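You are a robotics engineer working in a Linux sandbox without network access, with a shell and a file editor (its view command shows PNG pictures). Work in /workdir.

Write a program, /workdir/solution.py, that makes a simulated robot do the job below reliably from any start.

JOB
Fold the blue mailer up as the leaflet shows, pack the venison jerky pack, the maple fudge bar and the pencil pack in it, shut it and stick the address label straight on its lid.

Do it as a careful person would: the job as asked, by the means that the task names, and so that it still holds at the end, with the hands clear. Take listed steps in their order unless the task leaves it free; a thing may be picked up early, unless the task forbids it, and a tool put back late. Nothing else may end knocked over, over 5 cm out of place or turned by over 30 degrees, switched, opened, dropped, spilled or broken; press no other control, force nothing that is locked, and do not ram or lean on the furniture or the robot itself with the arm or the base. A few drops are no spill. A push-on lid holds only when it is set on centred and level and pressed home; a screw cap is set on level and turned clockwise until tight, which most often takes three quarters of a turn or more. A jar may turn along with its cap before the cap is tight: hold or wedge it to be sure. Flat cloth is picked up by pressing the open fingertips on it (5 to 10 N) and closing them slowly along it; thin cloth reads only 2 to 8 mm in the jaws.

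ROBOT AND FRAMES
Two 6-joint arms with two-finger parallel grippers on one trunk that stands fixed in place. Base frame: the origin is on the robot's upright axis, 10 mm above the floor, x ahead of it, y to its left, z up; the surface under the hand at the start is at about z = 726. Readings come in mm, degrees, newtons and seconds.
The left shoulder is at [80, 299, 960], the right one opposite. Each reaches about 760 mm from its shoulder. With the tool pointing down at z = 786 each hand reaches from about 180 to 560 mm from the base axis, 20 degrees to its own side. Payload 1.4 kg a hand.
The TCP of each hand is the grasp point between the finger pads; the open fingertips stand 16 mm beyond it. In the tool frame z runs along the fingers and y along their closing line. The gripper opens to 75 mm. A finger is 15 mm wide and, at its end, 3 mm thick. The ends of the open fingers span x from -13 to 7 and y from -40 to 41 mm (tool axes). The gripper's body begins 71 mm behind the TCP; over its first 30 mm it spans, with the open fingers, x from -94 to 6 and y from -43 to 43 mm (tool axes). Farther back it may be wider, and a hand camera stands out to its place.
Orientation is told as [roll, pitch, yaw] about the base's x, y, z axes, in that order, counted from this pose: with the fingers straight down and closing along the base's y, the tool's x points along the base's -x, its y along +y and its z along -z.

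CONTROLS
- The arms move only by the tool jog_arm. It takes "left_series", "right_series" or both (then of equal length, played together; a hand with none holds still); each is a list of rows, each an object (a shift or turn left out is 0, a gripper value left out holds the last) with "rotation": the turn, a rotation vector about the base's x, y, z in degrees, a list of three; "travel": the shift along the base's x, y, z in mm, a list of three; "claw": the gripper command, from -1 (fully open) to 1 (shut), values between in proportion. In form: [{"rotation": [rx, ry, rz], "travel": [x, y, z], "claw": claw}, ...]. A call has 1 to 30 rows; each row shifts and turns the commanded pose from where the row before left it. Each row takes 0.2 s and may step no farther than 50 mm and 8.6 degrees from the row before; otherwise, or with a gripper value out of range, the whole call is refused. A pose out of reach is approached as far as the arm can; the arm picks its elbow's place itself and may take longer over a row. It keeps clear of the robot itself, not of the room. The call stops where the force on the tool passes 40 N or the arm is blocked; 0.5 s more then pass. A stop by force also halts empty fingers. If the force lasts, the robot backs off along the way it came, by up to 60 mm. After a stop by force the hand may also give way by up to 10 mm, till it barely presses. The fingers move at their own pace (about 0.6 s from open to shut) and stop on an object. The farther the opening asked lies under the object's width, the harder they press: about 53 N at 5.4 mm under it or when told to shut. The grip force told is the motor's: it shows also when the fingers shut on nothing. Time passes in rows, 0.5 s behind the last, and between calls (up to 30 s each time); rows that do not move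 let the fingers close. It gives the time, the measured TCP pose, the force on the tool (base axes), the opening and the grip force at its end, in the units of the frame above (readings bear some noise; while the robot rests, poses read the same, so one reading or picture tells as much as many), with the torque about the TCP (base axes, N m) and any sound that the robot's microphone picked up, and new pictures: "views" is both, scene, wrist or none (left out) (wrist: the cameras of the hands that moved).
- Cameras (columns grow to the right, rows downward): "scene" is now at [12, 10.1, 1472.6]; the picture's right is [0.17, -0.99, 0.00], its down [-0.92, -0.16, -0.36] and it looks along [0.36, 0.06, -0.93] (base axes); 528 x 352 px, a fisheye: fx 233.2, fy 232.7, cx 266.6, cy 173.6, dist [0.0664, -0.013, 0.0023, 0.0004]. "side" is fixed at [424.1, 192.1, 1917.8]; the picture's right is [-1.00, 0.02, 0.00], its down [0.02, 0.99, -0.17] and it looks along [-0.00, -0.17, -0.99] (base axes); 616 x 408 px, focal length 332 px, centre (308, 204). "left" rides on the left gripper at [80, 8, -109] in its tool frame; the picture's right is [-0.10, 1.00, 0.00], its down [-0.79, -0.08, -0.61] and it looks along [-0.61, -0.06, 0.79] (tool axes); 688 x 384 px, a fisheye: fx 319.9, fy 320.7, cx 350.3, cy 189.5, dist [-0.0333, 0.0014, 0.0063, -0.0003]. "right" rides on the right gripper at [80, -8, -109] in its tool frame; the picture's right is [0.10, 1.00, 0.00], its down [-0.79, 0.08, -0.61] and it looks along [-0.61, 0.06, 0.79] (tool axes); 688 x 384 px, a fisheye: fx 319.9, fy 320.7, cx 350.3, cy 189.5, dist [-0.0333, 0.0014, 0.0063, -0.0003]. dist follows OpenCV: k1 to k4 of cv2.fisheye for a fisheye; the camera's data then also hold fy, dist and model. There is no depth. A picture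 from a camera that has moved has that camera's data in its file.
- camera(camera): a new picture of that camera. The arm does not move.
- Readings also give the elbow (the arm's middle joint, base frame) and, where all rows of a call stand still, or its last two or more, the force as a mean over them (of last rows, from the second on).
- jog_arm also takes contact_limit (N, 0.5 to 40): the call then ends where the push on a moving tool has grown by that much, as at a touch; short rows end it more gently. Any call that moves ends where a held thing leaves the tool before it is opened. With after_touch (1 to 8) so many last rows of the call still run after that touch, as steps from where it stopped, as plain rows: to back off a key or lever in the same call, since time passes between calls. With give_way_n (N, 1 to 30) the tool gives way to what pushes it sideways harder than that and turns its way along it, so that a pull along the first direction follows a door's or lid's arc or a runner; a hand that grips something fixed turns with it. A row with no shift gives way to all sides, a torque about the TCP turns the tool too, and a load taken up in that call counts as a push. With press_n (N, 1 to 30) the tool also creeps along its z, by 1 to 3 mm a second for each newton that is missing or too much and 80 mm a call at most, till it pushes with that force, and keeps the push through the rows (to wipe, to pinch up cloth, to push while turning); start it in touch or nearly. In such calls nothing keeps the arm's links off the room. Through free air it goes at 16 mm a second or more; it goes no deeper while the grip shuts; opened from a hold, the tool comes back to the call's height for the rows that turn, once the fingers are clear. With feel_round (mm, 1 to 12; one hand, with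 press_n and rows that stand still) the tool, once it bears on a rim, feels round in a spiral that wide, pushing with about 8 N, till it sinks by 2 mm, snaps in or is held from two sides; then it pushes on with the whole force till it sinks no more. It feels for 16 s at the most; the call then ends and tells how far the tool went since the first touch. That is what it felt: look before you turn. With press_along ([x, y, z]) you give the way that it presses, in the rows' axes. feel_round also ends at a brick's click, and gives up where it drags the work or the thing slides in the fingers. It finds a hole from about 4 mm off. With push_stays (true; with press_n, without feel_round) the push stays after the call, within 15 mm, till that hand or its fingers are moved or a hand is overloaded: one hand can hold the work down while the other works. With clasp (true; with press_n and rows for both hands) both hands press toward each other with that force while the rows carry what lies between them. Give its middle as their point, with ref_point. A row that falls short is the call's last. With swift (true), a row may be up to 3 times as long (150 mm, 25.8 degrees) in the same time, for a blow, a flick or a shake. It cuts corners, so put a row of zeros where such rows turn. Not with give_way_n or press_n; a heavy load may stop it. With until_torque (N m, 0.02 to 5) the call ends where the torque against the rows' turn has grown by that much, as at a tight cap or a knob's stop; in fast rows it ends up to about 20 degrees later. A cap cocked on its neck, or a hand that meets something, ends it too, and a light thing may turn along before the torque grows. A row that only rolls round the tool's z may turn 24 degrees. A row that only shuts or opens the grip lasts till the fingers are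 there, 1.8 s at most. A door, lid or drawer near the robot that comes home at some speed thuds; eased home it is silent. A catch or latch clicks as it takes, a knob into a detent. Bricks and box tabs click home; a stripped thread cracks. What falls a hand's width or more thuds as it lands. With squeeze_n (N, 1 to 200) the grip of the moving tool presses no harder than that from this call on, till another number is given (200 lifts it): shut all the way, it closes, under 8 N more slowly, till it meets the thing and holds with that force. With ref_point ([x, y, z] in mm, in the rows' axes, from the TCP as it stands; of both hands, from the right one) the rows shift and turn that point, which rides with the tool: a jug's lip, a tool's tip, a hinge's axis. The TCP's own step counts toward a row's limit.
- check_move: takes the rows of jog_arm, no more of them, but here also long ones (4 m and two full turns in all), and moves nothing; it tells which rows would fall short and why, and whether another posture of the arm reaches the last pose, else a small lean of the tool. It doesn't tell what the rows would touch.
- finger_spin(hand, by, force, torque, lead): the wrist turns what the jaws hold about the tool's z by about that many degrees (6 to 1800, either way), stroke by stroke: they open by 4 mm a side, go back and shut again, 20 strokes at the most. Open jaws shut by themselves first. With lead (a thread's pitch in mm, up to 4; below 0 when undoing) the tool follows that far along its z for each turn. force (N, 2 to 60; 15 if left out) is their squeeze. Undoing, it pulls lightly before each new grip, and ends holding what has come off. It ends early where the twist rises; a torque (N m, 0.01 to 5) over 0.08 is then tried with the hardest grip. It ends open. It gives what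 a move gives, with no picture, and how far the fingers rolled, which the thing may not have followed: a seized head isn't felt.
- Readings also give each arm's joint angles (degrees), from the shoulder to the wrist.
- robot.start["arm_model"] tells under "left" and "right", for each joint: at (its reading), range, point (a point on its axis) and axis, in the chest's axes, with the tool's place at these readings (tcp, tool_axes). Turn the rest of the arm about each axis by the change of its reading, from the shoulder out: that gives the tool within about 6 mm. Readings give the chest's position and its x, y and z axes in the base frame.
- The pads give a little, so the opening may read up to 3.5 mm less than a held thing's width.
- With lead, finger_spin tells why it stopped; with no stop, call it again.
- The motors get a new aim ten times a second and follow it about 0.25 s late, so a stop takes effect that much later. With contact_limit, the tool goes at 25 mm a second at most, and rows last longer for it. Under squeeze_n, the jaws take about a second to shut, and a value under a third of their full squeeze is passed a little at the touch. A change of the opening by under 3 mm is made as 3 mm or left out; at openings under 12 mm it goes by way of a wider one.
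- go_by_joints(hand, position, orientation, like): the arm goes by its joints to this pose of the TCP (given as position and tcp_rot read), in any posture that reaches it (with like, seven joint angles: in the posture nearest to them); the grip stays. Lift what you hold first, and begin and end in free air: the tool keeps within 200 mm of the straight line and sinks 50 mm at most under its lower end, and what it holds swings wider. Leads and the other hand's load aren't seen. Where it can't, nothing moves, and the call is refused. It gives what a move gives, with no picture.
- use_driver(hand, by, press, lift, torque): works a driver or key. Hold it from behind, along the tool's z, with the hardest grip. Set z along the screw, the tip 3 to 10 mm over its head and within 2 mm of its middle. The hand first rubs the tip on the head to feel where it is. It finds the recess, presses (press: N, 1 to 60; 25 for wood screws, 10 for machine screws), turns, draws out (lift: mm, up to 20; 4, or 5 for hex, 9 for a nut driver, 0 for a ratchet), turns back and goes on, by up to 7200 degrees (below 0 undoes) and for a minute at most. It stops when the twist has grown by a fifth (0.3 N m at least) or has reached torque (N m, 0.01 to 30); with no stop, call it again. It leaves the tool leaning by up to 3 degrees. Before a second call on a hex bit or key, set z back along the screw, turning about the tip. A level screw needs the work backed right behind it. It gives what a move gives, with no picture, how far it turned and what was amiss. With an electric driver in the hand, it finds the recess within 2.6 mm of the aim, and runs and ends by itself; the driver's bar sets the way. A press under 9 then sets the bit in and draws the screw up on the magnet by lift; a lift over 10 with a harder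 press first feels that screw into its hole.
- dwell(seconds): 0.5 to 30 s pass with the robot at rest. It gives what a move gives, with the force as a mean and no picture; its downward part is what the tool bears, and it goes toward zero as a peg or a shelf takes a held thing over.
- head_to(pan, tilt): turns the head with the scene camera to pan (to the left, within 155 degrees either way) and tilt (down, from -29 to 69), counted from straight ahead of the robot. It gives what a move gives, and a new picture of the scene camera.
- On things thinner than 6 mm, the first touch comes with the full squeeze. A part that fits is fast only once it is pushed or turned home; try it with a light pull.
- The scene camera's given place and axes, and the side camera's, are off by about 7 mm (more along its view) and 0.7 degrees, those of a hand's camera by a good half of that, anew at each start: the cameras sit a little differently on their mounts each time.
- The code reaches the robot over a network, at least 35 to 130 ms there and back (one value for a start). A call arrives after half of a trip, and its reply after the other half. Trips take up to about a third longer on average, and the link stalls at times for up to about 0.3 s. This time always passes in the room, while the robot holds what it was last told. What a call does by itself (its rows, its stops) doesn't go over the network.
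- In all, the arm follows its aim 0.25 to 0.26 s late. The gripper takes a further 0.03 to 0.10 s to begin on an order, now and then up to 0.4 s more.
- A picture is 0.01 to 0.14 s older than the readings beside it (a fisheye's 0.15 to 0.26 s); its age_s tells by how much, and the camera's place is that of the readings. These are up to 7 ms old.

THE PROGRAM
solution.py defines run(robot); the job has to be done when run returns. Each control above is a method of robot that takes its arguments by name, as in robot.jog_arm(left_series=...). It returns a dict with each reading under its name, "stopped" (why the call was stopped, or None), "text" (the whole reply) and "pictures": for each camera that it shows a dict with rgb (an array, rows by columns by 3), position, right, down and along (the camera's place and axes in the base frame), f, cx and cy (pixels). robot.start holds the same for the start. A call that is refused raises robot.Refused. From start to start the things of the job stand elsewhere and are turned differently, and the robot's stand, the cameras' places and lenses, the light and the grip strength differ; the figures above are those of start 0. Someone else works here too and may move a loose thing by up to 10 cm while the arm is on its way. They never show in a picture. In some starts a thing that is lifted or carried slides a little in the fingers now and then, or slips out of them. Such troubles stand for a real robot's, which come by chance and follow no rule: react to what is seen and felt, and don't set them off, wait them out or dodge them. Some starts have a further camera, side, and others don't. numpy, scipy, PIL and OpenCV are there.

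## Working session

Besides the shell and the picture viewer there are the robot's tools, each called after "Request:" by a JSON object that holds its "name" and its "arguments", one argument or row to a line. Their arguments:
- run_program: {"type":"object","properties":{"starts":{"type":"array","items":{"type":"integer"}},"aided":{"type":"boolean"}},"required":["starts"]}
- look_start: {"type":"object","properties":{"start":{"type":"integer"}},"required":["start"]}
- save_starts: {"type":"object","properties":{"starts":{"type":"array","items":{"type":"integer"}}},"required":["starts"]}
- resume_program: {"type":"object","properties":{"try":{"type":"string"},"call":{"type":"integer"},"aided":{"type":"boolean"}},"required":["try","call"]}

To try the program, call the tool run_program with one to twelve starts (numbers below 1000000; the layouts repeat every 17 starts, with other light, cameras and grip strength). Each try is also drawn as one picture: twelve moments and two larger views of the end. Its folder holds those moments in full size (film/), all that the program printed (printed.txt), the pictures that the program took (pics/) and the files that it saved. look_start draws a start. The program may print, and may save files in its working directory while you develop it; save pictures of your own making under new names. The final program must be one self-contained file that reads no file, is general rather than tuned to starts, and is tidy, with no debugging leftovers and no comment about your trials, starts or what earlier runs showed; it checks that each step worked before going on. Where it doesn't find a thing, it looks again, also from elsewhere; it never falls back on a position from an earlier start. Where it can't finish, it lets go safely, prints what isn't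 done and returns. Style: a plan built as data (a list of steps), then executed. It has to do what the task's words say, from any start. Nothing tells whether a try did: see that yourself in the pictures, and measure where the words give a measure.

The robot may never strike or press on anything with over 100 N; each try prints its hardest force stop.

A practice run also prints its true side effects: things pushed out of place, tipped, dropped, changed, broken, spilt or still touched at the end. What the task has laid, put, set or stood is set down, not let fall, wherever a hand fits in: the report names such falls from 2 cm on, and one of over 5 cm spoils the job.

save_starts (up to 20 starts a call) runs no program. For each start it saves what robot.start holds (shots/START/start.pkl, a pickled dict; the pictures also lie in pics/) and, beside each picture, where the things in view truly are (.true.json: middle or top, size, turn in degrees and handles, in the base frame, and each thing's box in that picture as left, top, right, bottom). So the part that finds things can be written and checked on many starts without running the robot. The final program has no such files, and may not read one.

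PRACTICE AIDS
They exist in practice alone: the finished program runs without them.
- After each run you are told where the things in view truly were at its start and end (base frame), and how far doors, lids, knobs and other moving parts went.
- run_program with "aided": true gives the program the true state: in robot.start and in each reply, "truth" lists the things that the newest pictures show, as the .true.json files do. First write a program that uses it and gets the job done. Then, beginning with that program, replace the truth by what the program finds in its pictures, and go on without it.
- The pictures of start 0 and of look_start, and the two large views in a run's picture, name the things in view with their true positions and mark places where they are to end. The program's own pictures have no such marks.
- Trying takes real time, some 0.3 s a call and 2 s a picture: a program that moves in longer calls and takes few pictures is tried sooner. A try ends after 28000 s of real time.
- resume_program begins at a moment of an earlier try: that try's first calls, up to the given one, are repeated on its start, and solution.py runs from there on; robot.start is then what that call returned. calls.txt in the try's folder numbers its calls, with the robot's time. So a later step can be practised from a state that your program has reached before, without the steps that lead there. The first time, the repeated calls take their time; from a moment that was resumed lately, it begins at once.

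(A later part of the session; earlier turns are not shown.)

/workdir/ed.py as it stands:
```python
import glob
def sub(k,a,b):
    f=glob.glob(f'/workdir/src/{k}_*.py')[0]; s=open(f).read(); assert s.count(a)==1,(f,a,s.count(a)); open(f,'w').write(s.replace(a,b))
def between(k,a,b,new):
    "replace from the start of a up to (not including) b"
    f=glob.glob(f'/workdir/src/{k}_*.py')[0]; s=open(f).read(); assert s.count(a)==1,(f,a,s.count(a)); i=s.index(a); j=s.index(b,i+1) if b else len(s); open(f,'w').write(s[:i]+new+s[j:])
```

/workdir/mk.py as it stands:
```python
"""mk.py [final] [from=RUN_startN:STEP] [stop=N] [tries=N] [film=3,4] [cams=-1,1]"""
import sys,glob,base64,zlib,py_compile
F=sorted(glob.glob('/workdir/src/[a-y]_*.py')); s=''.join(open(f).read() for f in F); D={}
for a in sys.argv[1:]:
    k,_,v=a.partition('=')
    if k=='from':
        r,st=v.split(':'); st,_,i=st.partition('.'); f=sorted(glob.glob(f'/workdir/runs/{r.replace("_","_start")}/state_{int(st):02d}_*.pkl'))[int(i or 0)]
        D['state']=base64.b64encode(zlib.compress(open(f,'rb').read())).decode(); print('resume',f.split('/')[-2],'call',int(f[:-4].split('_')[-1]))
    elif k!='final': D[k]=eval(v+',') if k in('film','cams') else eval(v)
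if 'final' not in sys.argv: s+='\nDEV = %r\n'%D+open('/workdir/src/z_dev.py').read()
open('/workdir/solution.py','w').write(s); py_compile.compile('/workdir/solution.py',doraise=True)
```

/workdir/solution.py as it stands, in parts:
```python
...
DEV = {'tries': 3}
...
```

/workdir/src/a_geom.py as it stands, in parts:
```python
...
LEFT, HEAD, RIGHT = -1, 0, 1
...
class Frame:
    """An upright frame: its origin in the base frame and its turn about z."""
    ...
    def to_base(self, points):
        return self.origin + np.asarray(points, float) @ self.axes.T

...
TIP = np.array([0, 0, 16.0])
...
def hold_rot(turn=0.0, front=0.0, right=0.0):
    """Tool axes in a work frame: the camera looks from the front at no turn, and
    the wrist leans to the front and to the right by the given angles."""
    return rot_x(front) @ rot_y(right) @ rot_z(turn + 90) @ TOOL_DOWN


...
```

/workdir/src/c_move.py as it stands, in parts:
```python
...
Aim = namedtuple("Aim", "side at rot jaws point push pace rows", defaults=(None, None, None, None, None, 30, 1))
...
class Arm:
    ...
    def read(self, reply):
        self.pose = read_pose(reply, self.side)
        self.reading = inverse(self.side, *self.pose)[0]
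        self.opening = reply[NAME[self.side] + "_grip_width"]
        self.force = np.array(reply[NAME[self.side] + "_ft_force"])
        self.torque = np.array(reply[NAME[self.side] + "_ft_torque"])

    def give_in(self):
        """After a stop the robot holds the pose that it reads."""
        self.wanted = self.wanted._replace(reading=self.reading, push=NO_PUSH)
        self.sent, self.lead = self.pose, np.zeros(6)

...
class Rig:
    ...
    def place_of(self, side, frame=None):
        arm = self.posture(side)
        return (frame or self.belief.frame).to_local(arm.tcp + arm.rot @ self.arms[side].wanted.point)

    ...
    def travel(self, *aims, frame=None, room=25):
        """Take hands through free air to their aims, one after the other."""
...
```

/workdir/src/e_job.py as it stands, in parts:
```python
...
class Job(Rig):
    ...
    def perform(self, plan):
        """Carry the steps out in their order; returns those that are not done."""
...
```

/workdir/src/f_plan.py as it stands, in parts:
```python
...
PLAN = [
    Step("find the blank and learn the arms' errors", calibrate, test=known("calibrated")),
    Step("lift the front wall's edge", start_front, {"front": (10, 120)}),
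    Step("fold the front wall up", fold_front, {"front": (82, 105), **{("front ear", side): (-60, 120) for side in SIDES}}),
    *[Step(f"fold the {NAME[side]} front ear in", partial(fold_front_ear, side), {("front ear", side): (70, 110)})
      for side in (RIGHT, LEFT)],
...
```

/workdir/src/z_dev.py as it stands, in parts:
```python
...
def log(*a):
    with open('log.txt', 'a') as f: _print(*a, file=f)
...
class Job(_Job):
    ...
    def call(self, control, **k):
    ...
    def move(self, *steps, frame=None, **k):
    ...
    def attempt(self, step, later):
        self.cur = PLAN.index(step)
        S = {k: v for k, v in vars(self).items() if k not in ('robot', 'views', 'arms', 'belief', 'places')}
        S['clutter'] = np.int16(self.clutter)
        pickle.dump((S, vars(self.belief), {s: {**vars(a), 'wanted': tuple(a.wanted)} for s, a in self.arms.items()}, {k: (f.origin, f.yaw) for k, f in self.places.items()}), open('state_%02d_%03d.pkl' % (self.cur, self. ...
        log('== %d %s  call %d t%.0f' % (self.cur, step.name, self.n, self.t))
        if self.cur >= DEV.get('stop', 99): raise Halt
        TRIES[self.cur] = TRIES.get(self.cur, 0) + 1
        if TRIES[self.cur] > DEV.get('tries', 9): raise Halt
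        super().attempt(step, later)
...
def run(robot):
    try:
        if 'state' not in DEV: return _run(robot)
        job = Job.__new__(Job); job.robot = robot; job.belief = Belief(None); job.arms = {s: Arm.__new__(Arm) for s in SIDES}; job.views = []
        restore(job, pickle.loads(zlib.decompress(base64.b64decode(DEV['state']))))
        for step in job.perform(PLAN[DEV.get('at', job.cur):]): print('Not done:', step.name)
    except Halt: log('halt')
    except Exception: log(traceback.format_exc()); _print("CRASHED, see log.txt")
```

```bash
cd /workdir && grep -n -A200 "^   153 " runs/057_start0/log.txt | grep -v "t[0-9]* [lr] .* g 0.0$" | cut -d- -f2- | cut -c1-140 | head -90
```

```text
99.2] err [-2.3  1.6 -1.7  0.8]  fit 0.98
   155 peek [383.4   3.1 724.3 -99.3] err [-2.6  3.1 -1.7  0.7]  fit 0.78
   156 t267 r [ 58.6 -62.7   2.3] err [ 3.6 -1.7 -0.2] F [ 1.3  4.6 29.4] g 74.5
      157 blue[385, 0, 727] y-100 t0
   157 t269 r [ 58.5 -64.    1.8] err [ 3.5 -5.  -0.7] F [-1.2  0.2 30.1] g 69.0
      158 fw=36
   158 t275 r [ 58.9 -59.2   3.2] err [ 3.9 -0.2  0.7] F [ 0.9 -1.5 21.5] g 68.0
      159 fw=14
   159 t277 r [ 55.  -61.5  51.9] err [-0.   3.5 -0.6] F [ 1.5 -1.1 -1.2] g 75.0
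   164 inspect 0.96 [382.6   2.1 724.3 -99.2] err [-2.4  2.1 -1.7  0.8]  fit 0.98
== 2 fold the front wall up  call 164 t281
   drag to [401.4   3.7 724.3] -89
   168 peek [382.    2.  724.3 -99.3] err [-3.   2.  -1.7  0.7]  fit 0.89
      171 blue[387, 0, 727] y-99 t0
   176 inspect 0.96 [385.3   2.2 724.3 -98.8] err [-1.7  2.2 -1.7  0.2]  fit 0.99
   drag to [398.4   2.9 724.3] -90
   180 peek [384.3   2.1 724.3 -98.8] err [-2.7  2.1 -1.7  0.2]  fit 0.88
      182 blue[388, 0, 727] y-99 t0
      183 blue[389, 1, 727] y-99 t0
   188 inspect 0.96 [387.    2.9 724.3 -98.6] err [-2.   1.9 -1.7  0.4]  fit 0.99
   drag to [398.1  16.3 724.3] -88
   192 peek [386.2   2.9 724.3 -98.6] err [-2.8  1.9 -1.7  0.4]  fit 0.88
      194 blue[391, 4, 727] y-98 t0 ['stopped in row 7 (right hand): the force on the tool passed its limit at 40 N (the readings are from a
!! fold the front wall up: stopped in row 7 (right hand): the force on the tool passed its limit at 40 N (the readings are from after the st
   203 inspect 0.96 [389.1   5.8 724.3 -97.8] err [-1.9  1.8 -1.7  0.2]  fit 0.98
== 2 fold the front wall up  call 203 t352
   drag to [401.5   3.  724.3] -90
   207 peek [388.2   5.7 724.3 -97.8] err [-2.8  1.7 -1.7  0.2]  fit 0.88
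      210 blue[392, 4, 727] y-98 t0
   215 inspect 0.96 [390.2   5.7 724.3 -97.7] err [-1.8  1.7 -1.7  0.3]  fit 0.99
   drag to [399.2   3.1 724.3] -90
   219 peek [389.3   5.7 724.3 -97.7] err [-2.7  1.7 -1.7  0.3]  fit 0.89
      222 blue[393, 4, 727] y-98 t0
   227 inspect 0.96 [390.6   5.9 724.3 -97.6] err [-2.4  1.9 -1.7  0.4]  fit 0.98
   drag to [398.9   3.1 724.3] -90
   231 peek [390.    5.8 724.3 -97.6] err [-3.   1.8 -1.7  0.4]  fit 0.88
      234 blue[394, 4, 727] y-98 t0
   239 inspect 0.96 [391.2   5.8 724.3 -97.5] err [-2.8  1.8 -1.7  0.5]  fit 0.99
   drag to [404.2  15.5 724.3] -89
   243 peek [390.6   5.8 724.3 -97.4] err [-3.4  1.8 -1.7  0.6]  fit 0.88
   245 t431 r [69.4 27.1  1.1] err [ 15.1 -19.3  -1.9] F [10.8 -7.4 28.9] g 0.2
      246 blue[397, 7, 727] y-98 t0
   251 inspect 0.96 [394.2   9.  724.3 -97.4] err [-2.8  2.  -1.7  0.6]  fit 0.99
   drag to [401.8  16.2 724.3] -89
   255 peek [393.5   9.2 724.3 -97.3] err [-3.5  2.2 -1.7  0.7]  fit 0.88
      258 blue[398, 9, 727] y-98 t0
   263 inspect 0.96 [395.2  10.6 724.3 -97.2] err [-2.8  1.6 -1.7  0.8]  fit 0.98
   267 peek [394.6  10.9 724.3 -97.3] err [-3.4  1.9 -1.7  0.7]  fit 0.91
      269 fw=77
   269 t473 r [ 58.1 -73.5  58.8] err [  3.1 -13.5   0.3] F [ 3.4 -6.6  2.3] g 75.0
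      270 fw=146 rfe=-26 lfe=-26
   271 t481 r [ 56.6 -13.1  29.5] err [  1.6 -10.    9.3] F [ 7.5 -2.9 31.3] g 75.0
      272 fw=85 rfe=-11 lfe=-11
   272 t483 r [ 54.  -71.3 108. ] err [-1.   3.7 -2. ] F [ 0.4  0.1 -2. ] g 75.0
   278 inspect 0.95 [395.2  10.7 724.3 -97.1] err [-2.8  1.7 -1.7  0.9]  fit 0.95
== 3 fold the right front ear in  call 278 t490
   drag to [397.2  15.7 724.3] -88
   282 peek [394.6  10.5 724.3 -97.2] err [-3.4  1.5 -1.7  0.8]  fit 0.88
      285 blue[398, 9, 727] y-97 t0
   290 inspect 0.95 [395.9  11.3 724.3 -97. ] err [-2.1  2.3 -1.7 -0. ]  fit 0.95
   drag to [402.6   4.4 724.3] -89
   294 peek [395.3  11.3 724.3 -97.1] err [-2.7  2.3 -1.7 -0.1]  fit 0.88
      297 blue[399, 9, 727] y-97 t0
   302 inspect 0.95 [396.4  10.8 724.3 -96.8] err [-2.6  1.8 -1.7  0.2]  fit 0.94
   drag to [407.4   3.6 724.3] -88
   306 peek [395.7  11.2 724.3 -96.9] err [-3.3  2.2 -1.7  0.1]  fit 0.88
   314 inspect 0.95 [397.   10.4 724.3 -96.6] err [-2.   1.4 -1.7  0.4]  fit 0.94
   drag to [399.6   3.4 724.3] -90
   318 peek [396.2  11.1 724.3 -96.7] err [-2.8  2.1 -1.7  0.3]  fit 0.88
   326 inspect 0.95 [397.2  10.4 724.3 -96.5] err [-1.8  1.4 -1.7  0.5]  fit 0.95
   drag to [397.1  15.2 724.3] -89
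   330 peek [396.3  11.  724.3 -96.6] err [-2.7  2.  -1.7  0.4]  fit 0.88
      333 blue[400, 9, 727] y-97 t0
   338 inspect 0.95 [397.1  11.  724.3 -96.5] err [-2.9  2.  -1.7  0.5]  fit 0.94
   342 peek [396.   11.6 724.3 -96.4] err [-4.   2.6 -1.7  0.6]  fit 0.89
   344 t611 r [129.8 -66.1  41.2] err [ 0.4  3.3 -3.6] F [0.1 1.  1.4] g 74.8
      345 rfe=-7
   345 t614 r [131.  -52.8  41.2] err [ 1.7  2.5 -3.7] F [ 2.9 -3.9  0.7] g 42.0
!! fold the right front ear in: the right hand does not hold the ear
      346 rfe=4 fw=87
      347 rfe=12 fw=90
      348 rfe=4
   348 t619 r [131.3 -51.6  41.1] err [ 2.   3.7 -3.7] F [-0.4  2.9 -1.8] g 14.8
      349 blue[401, 8, 727] y-96 t0 rfe=2 fw=85
   349 t621 r [113.6 334.7 857.4] err [ 1.6  4.2 -3. ] F [-0.2 -0.7 -2.6] g 14.8
   354 inspect 0.95 [399.    9.4 724.3 -95.4] err [-2.   1.4 -1.7  0.6]  fit 0.97
== 3 fold the right front ear in  call 354 t630
   drag to [404.   15.6 724.3] -87
   358 peek [398.2   9.9 724.3 -95.5] err [-2.8  1.9 -1.7  0.5]  fit 0.84
      361 blue[402, 8, 727] y-96 t0
```

```bash
cd /workdir && python3 - <<'E'
from ed import *
sub('z','''        for step in job.perform(PLAN[DEV''','''        if 'experiment' in globals(): return experiment(job)
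        for step in job.perform(PLAN[DEV''')
s=open('mk.py').read().replace("    elif k!='final'","    elif k=='exp': X=open(v).read()\n    elif k!='final'").replace("D={}","D={}; X=''").replace("z_dev.py').read()","z_dev.py').read()+X"); open('mk.py','w').write(s)
E
cat > exp/x1.py <<'E'

def experiment(job):
    s=LEFT
    def where(): t=job.T['blue mailer']; return Frame([*t['centre'][:2],job.belief.table],t['yaw'])
    k=0
    for turn,front,out,jaws,N in ((0,0,0,0,3),(0,13,0,0,3),(0,13,0,60,3),(0,13,0,60,6),(0,30,0,0,3),(0,15,15,0,3)):
        F0=where(); G=Frame(F0.to_base([0,50,0]),-90); log('CASE',turn,front,out,jaws,N)
        job.travel(Aim(s,[0,0,40],hold_rot(turn,front,s*out),jaws,TIP),frame=G)
        job.move(Aim(s,[0,0,7],pace=8),frame=G); o=dict(press_n=N,press_along=[0,0,-1])
        def jog(d,n):
            r=job.call('jog_arm',left_series=[{'travel':list(G.axes@np.array(d,float)/n)}]*n,**o); return r
        jog([0,0,0],6); log('   pressed',job.place_of(s,G),job.arms[s].force@G.axes)
        for d in ([0,-45,0],[-45,0,0],[0,45,0],[45,0,0]):
            r=jog(d,7); a=job.arms[s]
            log('   d',d,'tip',job.place_of(s,G),'on card',job.place_of(s,where())[:2],'F',a.force@G.axes)
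        if k==0: log(r['text'][:600])
        k+=1
        job.call('jog_arm',left_series=[{'travel':[0,0,10]}]*4); log('   lifted',job.place_of(s,G)); job.arms[s].give_in()
E
python3 mk.py from=057_0:1 exp=exp/x1.py
```

```text
resume 057_start0 call 63
```

Request:
{"name": "resume_program", "arguments": {
  "try": "057_start0",
  "call": 63,
  "aided": true
}}

```text
start 0: the program ran to its end; ended at 101 s after 0 calls; force stops 0; side effects: none; picture: runs/058_start0/film.png
truly, at the start (base frame, mm): blue mailer middle [344.0, 66.0, 727.0], turned -126.0 degrees; venison jerky pack middle [338.0, 408.0, 737.0], turned -72.0 degrees; blue mailer inside top [347.0, 64.0, 728.0], turned -126.0 degrees; maple fudge bar middle [415.0, 430.0, 737.0], turned -74.0 degrees; pencil pack middle [492.0, 452.0, 737.0], turned -76.0 degrees; address label middle [300.0, -380.0, 801.0], turned -94.0 degrees; blue mailer left front ear middle [338.0, 220.0, 727.0], turned to -0.0 degrees (shut 90.0, open 0.0); blue mailer right outer wall middle [265.0, -43.0, 727.0], turned to -0.0 degrees (shut 90.0, open 0.0); blue mailer right wall top middle [241.0, -75.0, 727.0], turned to 0.0 degrees (shut 90.0, open 0.0); blue mailer right front ear middle [196.0, 23.0, 727.0], turned to -0.0 degrees (shut 90.0, open 0.0); blue mailer left wall top middle [446.0, 208.0, 727.0], turned to 0.0 degrees (shut 90.0, open 0.0); blue mailer left outer wall middle [422.0, 176.0, 727.0], turned to -0.0 degrees (shut 90.0, open 0.0); blue mailer right inner wall middle [218.0, -107.0, 727.0], turned to 0.0 degrees (shut 90.0, open 0.0); blue mailer right back ear middle [349.0, -87.0, 727.0], turned to 0.0 degrees (shut 90.0, open 0.0); blue mailer left inner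 wall middle [469.0, 240.0, 727.0], turned to 0.0 degrees (shut 90.0, open 0.0); treat tray middle [415.0, 430.0, 730.0], turned -74.0 degrees
truly, at the end (base frame, mm): blue mailer middle [344.0, 66.0, 727.0], turned -126.0 degrees; venison jerky pack middle [338.0, 408.0, 737.0], turned -72.0 degrees; blue mailer inside top [347.0, 64.0, 728.0], turned -126.0 degrees; maple fudge bar middle [415.0, 430.0, 737.0], turned -74.0 degrees; pencil pack middle [492.0, 452.0, 737.0], turned -76.0 degrees; address label middle [300.0, -380.0, 801.0], turned -94.0 degrees; blue mailer right back ear middle [349.0, -87.0, 727.0], turned to 0.0 degrees (shut 90.0, open 0.0); blue mailer left front ear middle [338.0, 220.0, 727.0], turned to -0.0 degrees (shut 90.0, open 0.0); blue mailer right outer wall middle [265.0, -43.0, 727.0], turned to -0.0 degrees (shut 90.0, open 0.0); blue mailer right wall top middle [241.0, -75.0, 727.0], turned to 0.0 degrees (shut 90.0, open 0.0); blue mailer right inner wall middle [218.0, -107.0, 727.0], turned to 0.0 degrees (shut 90.0, open 0.0); blue mailer right lid wing middle [430.0, -137.0, 727.0], turned to 0.0 degrees (shut 90.0, open 0.0); blue mailer left outer wall middle [422.0, 176.0, 727.0], turned to -0.0 degrees (shut 90.0, open 0.0); blue mailer left wall top middle [446.0, 208.0, 727.0], turned to 0.0 degrees (shut 90.0, open 0.0); blue mailer front wall middle [266.0, 122.0, 727.0], turned to 0.0 degrees (shut 90.0, open 0.0); blue mailer left inner wall middle [469.0, 240.0, 727.0], turned to 0.0 degrees (shut 90.0, open 0.0)
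truly, parts that move: blue mailer left front ear turns from 90 (shut) to 0 (open) degrees: -0 at the start, -0 to -0 on the way, -0 at the end; blue mailer right outer wall turns from 90 (shut) to 0 (open) degrees: -0 at the start, -0 to -0 on the way, -0 at the end; blue mailer right wall top turns from 90 (shut) to 0 (open) degrees: 0 at the start, 0 to 0 on the way, 0 at the end; blue mailer right front ear turns from 90 (shut) to 0 (open) degrees: -0 at the start, -0 to -0 on the way, -0 at the end; blue mailer left wall top turns from 90 (shut) to 0 (open) degrees: 0 at the start, 0 to 0 on the way, 0 at the end; blue mailer left outer wall turns from 90 (shut) to 0 (open) degrees: -0 at the start, -0 to -0 on the way, -0 at the end; blue mailer right inner wall turns from 90 (shut) to 0 (open) degrees: 0 at the start, 0 to 0 on the way, 0 at the end; blue mailer right back ear turns from 90 (shut) to 0 (open) degrees: 0 at the start, 0 to 0 on the way, 0 at the end
CRASHED, see log.txt
```

```bash
cd /workdir && grep -v "^      \|^left_\|^right_" runs/058*/log.txt | cut -c1-250
```

```text
Traceback (most recent call last):
  File "solution.py", line 1468, in run
    if 'experiment' in globals(): return experiment(job)
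  File "solution.py", line 1478, in experiment
    F0=where(); G=Frame(F0.to_base([0,50,0]),-90); log('CASE',turn,front,out,jaws,N)
  File "solution.py", line 1475, in where
    def where(): t=job.T['blue mailer']; return Frame([*t['centre'][:2],job.belief.table],t['yaw'])
KeyError: 'blue mailer'
```

```bash
cd /workdir && python3 - <<'E'
from ed import *
sub('z',"        S['clutter'] = np.int16(self.clutter)","        S['clutter'] = np.int16(self.clutter); S['T'] = dict(self.T)")
E
sed -i 's/^    s=LEFT/    s=LEFT; job.call("dwell",seconds=.5)/' exp/x1.py; python3 mk.py from=057_0:1 exp=exp/x1.py
```

```text
resume 057_start0 call 63
```

Request:
{"name": "resume_program", "arguments": {
  "try": "057_start0",
  "call": 63,
  "aided": true
}}

```text
start 0: the program ran to its end; ended at 190 s after 49 calls; force stops 0; side effects: none; picture: runs/059_start0/film.png
truly, at the start (base frame, mm): blue mailer middle [344.0, 66.0, 727.0], turned -126.0 degrees; venison jerky pack middle [338.0, 408.0, 737.0], turned -72.0 degrees; blue mailer inside top [347.0, 64.0, 728.0], turned -126.0 degrees; maple fudge bar middle [415.0, 430.0, 737.0], turned -74.0 degrees; pencil pack middle [492.0, 452.0, 737.0], turned -76.0 degrees; address label middle [300.0, -380.0, 801.0], turned -94.0 degrees; blue mailer left front ear middle [338.0, 220.0, 727.0], turned to -0.0 degrees (shut 90.0, open 0.0); blue mailer right outer wall middle [265.0, -43.0, 727.0], turned to -0.0 degrees (shut 90.0, open 0.0); blue mailer right wall top middle [241.0, -75.0, 727.0], turned to 0.0 degrees (shut 90.0, open 0.0); blue mailer right front ear middle [196.0, 23.0, 727.0], turned to -0.0 degrees (shut 90.0, open 0.0); blue mailer left wall top middle [446.0, 208.0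, 727.0], turned to 0.0 degrees (shut 90.0, open 0.0); blue mailer left outer wall middle [422.0, 176.0, 727.0], turned to -0.0 degrees (shut 90.0, open 0.0); blue mailer right inner wall middle [218.0, -107.0, 727.0], turned to 0.0 degrees (shut 90.0, open 0.0); blue mailer right back ear middle [349.0, -87.0, 727.0], turned to 0.0 degrees (shut 90.0, open 0.0); blue mailer left inner wall middle [469.0, 240.0, 727.0], turned to 0.0 degrees (shut 90.0, open 0.0); treat tray middle [415.0, 430.0, 730.0], turned -74.0 degrees
truly, at the end (base frame, mm): blue mailer middle [321.0, 143.0, 727.0], turned -134.0 degrees; venison jerky pack middle [338.0, 416.0, 737.0], turned -73.0 degrees; blue mailer inside top [324.0, 140.0, 728.0], turned -134.0 degrees; maple fudge bar middle [415.0, 437.0, 737.0], turned -75.0 degrees; pencil pack middle [492.0, 457.0, 737.0], turned -77.0 degrees; address label middle [300.0, -380.0, 801.0], turned -94.0 degrees; blue mailer back wall middle [390.0, 76.0, 727.0], turned to 0.0 degrees (shut 90.0, open 0.0); blue mailer right back ear middle [304.0, -10.0, 727.0], turned to 0.0 degrees (shut 90.0, open 0.0); blue mailer lid middle [457.0, 11.0, 727.0], turned to -0.0 degrees (shut 90.0, open 0.0); blue mailer left back ear middle [473.0, 164.0, 727.0], turned to 0.0 degrees (shut 90.0, open 0.0); blue mailer right outer wall middle [227.0, 46.0, 727.0], turned to 0.0 degrees (shut 90.0, open 0.0); blue mailer left outer wall middle [415.0, 240.0, 727.0], turned to 0.0 degrees (shut 90.0, open 0.0); blue mailer front wall middle [253.0, 209.0, 727.0], turned to 0.0 degrees (shut 90.0, open 0.0); blue mailer right lid wing middle [377.0, -71.0, 727.0], turned to 0.0 degrees (shut 90.0, open 0.0); blue mailer left lid wing middle [536.0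, 93.0, 727.0], turned to 0.0 degrees (shut 90.0, open 0.0); blue mailer right wall top middle [199.0, 18.0, 727.0], turned to 0.0 degrees (shut 90.0, open 0.0)
truly, parts that move: blue mailer left front ear turns from 90 (shut) to 0 (open) degrees: -0 at the start, -0 to 0.2 on the way, 0.1 at the end; blue mailer right outer wall turns from 90 (shut) to 0 (open) degrees: -0 at the start, -0 to -0 on the way, 0 at the end; blue mailer right wall top turns from 90 (shut) to 0 (open) degrees: 0 at the start, 0 to 0 on the way, 0 at the end; blue mailer right front ear turns from 90 (shut) to 0 (open) degrees: -0 at the start, -0 to -0 on the way, 0 at the end; blue mailer left wall top turns from 90 (shut) to 0 (open) degrees: 0 at the start, 0 to 0 on the way, 0 at the end; blue mailer left outer wall turns from 90 (shut) to 0 (open) degrees: -0 at the start, -0 to -0 on the way, 0 at the end; blue mailer right inner wall turns from 90 (shut) to 0 (open) degrees: 0 at the start, 0 to 0 on the way, 0 at the end; blue mailer right back ear turns from 90 (shut) to 0 (open) degrees: 0 at the start, 0 to 0 on the way, 0 at the end
```

```bash
cd /workdir && grep -v "^      \|^left_\|^right_" runs/059*/log.txt | cut -c1-250
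```

```text
CASE 0 0 0 0 3
   66 t107 l [-1.2 -2.3  6.5] err [-1.2 -2.3 -0.5] F [-0.7  0.5  1.3] g 0.0
   pressed [-1.6 -2.5  1.3] [-2.2 -2.9  6.1]
   d [0, -45, 0] tip [  2.2 -32.1   2.4] on card [ 6.1 41.9] F [0.1 5.5 5.8]
   d [-45, 0, 0] tip [-32.2 -42.    2. ] on card [-3.  36.7] F [5.5 1.8 5.5]
   d [0, 45, 0] tip [-46.7 -11.5   1.2] on card [-12.6  44.3] F [-1.7 -5.   4.5]
   d [45, 0, 0] tip [-11.5  -6.4   1.4] on card [-2.9 51.8] F [-5.2 -4.8  5.7]
t: 116.7
left joints allow a turn
   lifted [-3.9 -1.  35.9]
CASE 0 13 0 0 3
   74 t121 l [ 1.8 -1.9  8.3] err [ 1.8 -1.9  1.3] F [-1.3 -0.1  2. ] g 0.0
   pressed [ 2.  -1.8  3.2] [-2.2 -3.4  5.5]
   d [0, -45, 0] tip [  7.  -26.6   3.9] on card [ 8.2 44.2] F [0.3 4.  6.8]
   d [-45, 0, 0] tip [-22.8 -33.9   3.2] on card [-0.1 38.9] F [3.7 1.5 6.4]
   d [0, 45, 0] tip [-39.3 -10.3   2.8] on card [-6.2 41.6] F [-1.  -5.   5.1]
   d [45, 0, 0] tip [-4.6 -3.2  3.2] on card [ 6.5 54.2] F [-5.2 -2.7  5. ]
   lifted [ 0.1 -0.3 39.9]
CASE 0 13 0 60 3
   82 t136 l [ 1.1 -1.   7.8] err [ 1.1 -1.   0.8] F [ 0.6 -0.2  1.5] g 60.2
   pressed [ 1.  -1.2  2.8] [-2.1 -3.8  6.7]
   d [0, -45, 0] tip [  4.8 -26.9   3.5] on card [ 7.6 44.5] F [1.1 3.6 5.2]
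   d [-45, 0, 0] tip [-22.9 -30.9   5.3] on card [-0.8 39.5] F [4.  1.2 6.3]
   d [0, 45, 0] tip [-43.4  -7.3   3.3] on card [-10.1  44.9] F [-1.3 -4.6  3.9]
   d [45, 0, 0] tip [-5.1 -1.7  3.6] on card [ 1.2 57. ] F [-4.3 -2.8  4. ]
   lifted [-1.5 -1.6 40.7]
CASE 0 13 0 60 6
   90 t150 l [1.4 0.1 8.6] err [1.4 0.1 1.6] F [-0.7 -0.3  1.8] g 60.2
   pressed [ 1.5 -0.2  2.7] [-1.9 -1.9  7.7]
   d [0, -45, 0] tip [  6.  -20.8   3.4] on card [ 8.1 46.9] F [0.5 6.5 8.1]
   d [-45, 0, 0] tip [-17.5 -23.6   5.7] on card [-0.1 42.2] F [ 6.7  1.3 10.2]
   d [0, 45, 0] tip [-37.1  -8.3   3.5] on card [-8.4 44.8] F [-0.  -4.2  6.2]
   d [45, 0, 0] tip [-8.5 -4.9  4.3] on card [-0.6 50.4] F [-4.3 -2.8  6. ]
   lifted [-0.6 -0.3 40.4]
CASE 0 30 0 0 3
   98 t165 l [ 0.8 -2.3  7.2] err [ 0.8 -2.3  0.2] F [-2.8 -0.7  2.6] g 0.0
   pressed [ 0.9 -1.6  5. ] [-2.  -4.1  6. ]
   d [0, -45, 0] tip [  5.8 -28.4   5.6] on card [10.  42.2] F [0.  2.8 3.3]
   d [-45, 0, 0] tip [-20.3 -27.8   4.7] on card [ 2.6 36.9] F [4.5 1.1 5.4]
   d [0, 45, 0] tip [-39.   -1.4   5. ] on card [-10.1  37.7] F [-0.9 -4.1  5.8]
   d [45, 0, 0] tip [-3.1  1.   4.9] on card [15.6 59.9] F [-3.4 -2.9  4.5]
   lifted [-1.1  0.6 41.6]
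CASE 0 15 15 0 3
   106 t179 l [ 1.3 -2.4  7.7] err [ 1.3 -2.4  0.7] F [-0.1 -0.3  2.5] g 0.0
   pressed [ 1.4 -2.2  3.5] [-2.8 -2.5  7.2]
   d [0, -45, 0] tip [  9.1 -26.5   3.9] on card [ 8.4 43.3] F [-1.   4.1  6. ]
   d [-45, 0, 0] tip [-22.4 -33.3   3.1] on card [-3.2 33.9] F [ 1.8 -1.  11.2]
   d [0, 45, 0] tip [-34.6 -13.2   2.8] on card [-11.8  34.6] F [-0.3 -4.4  6.8]
   d [45, 0, 0] tip [ 1.1 -3.9  3.7] on card [ 6.6 61.1] F [-2.1 -1.9  2.3]
   lifted [ 1.9 -3.3 41.6]
```

```bash
cd /workdir; ls; wc -l src/*
```

```text
__pycache__
cal.pkl
dry.py
ed.py
exp
fake.py
fit0.py
fit1.py
fit2.py
fit3.py
fitc.py
fitc0.py
fitk.py
hand.py
kin.py
lay.py
mk.py
mk.sh
mont.py
pics
reach.py
res.sh
runs
shots
show.py
sl.py
solution.py
src
start0
t0.py
t1.py
t2.py
t3.py
t4.py
t5.py
t6.py
t7.py
t8.py
tq.py
v
vis0.py
zoom.py
  294 src/a_geom.py
  334 src/b_see.py
  230 src/c_move.py
  115 src/d_things.py
  277 src/e_job.py
  137 src/f_plan.py
   82 src/z_dev.py
 1469 total
```

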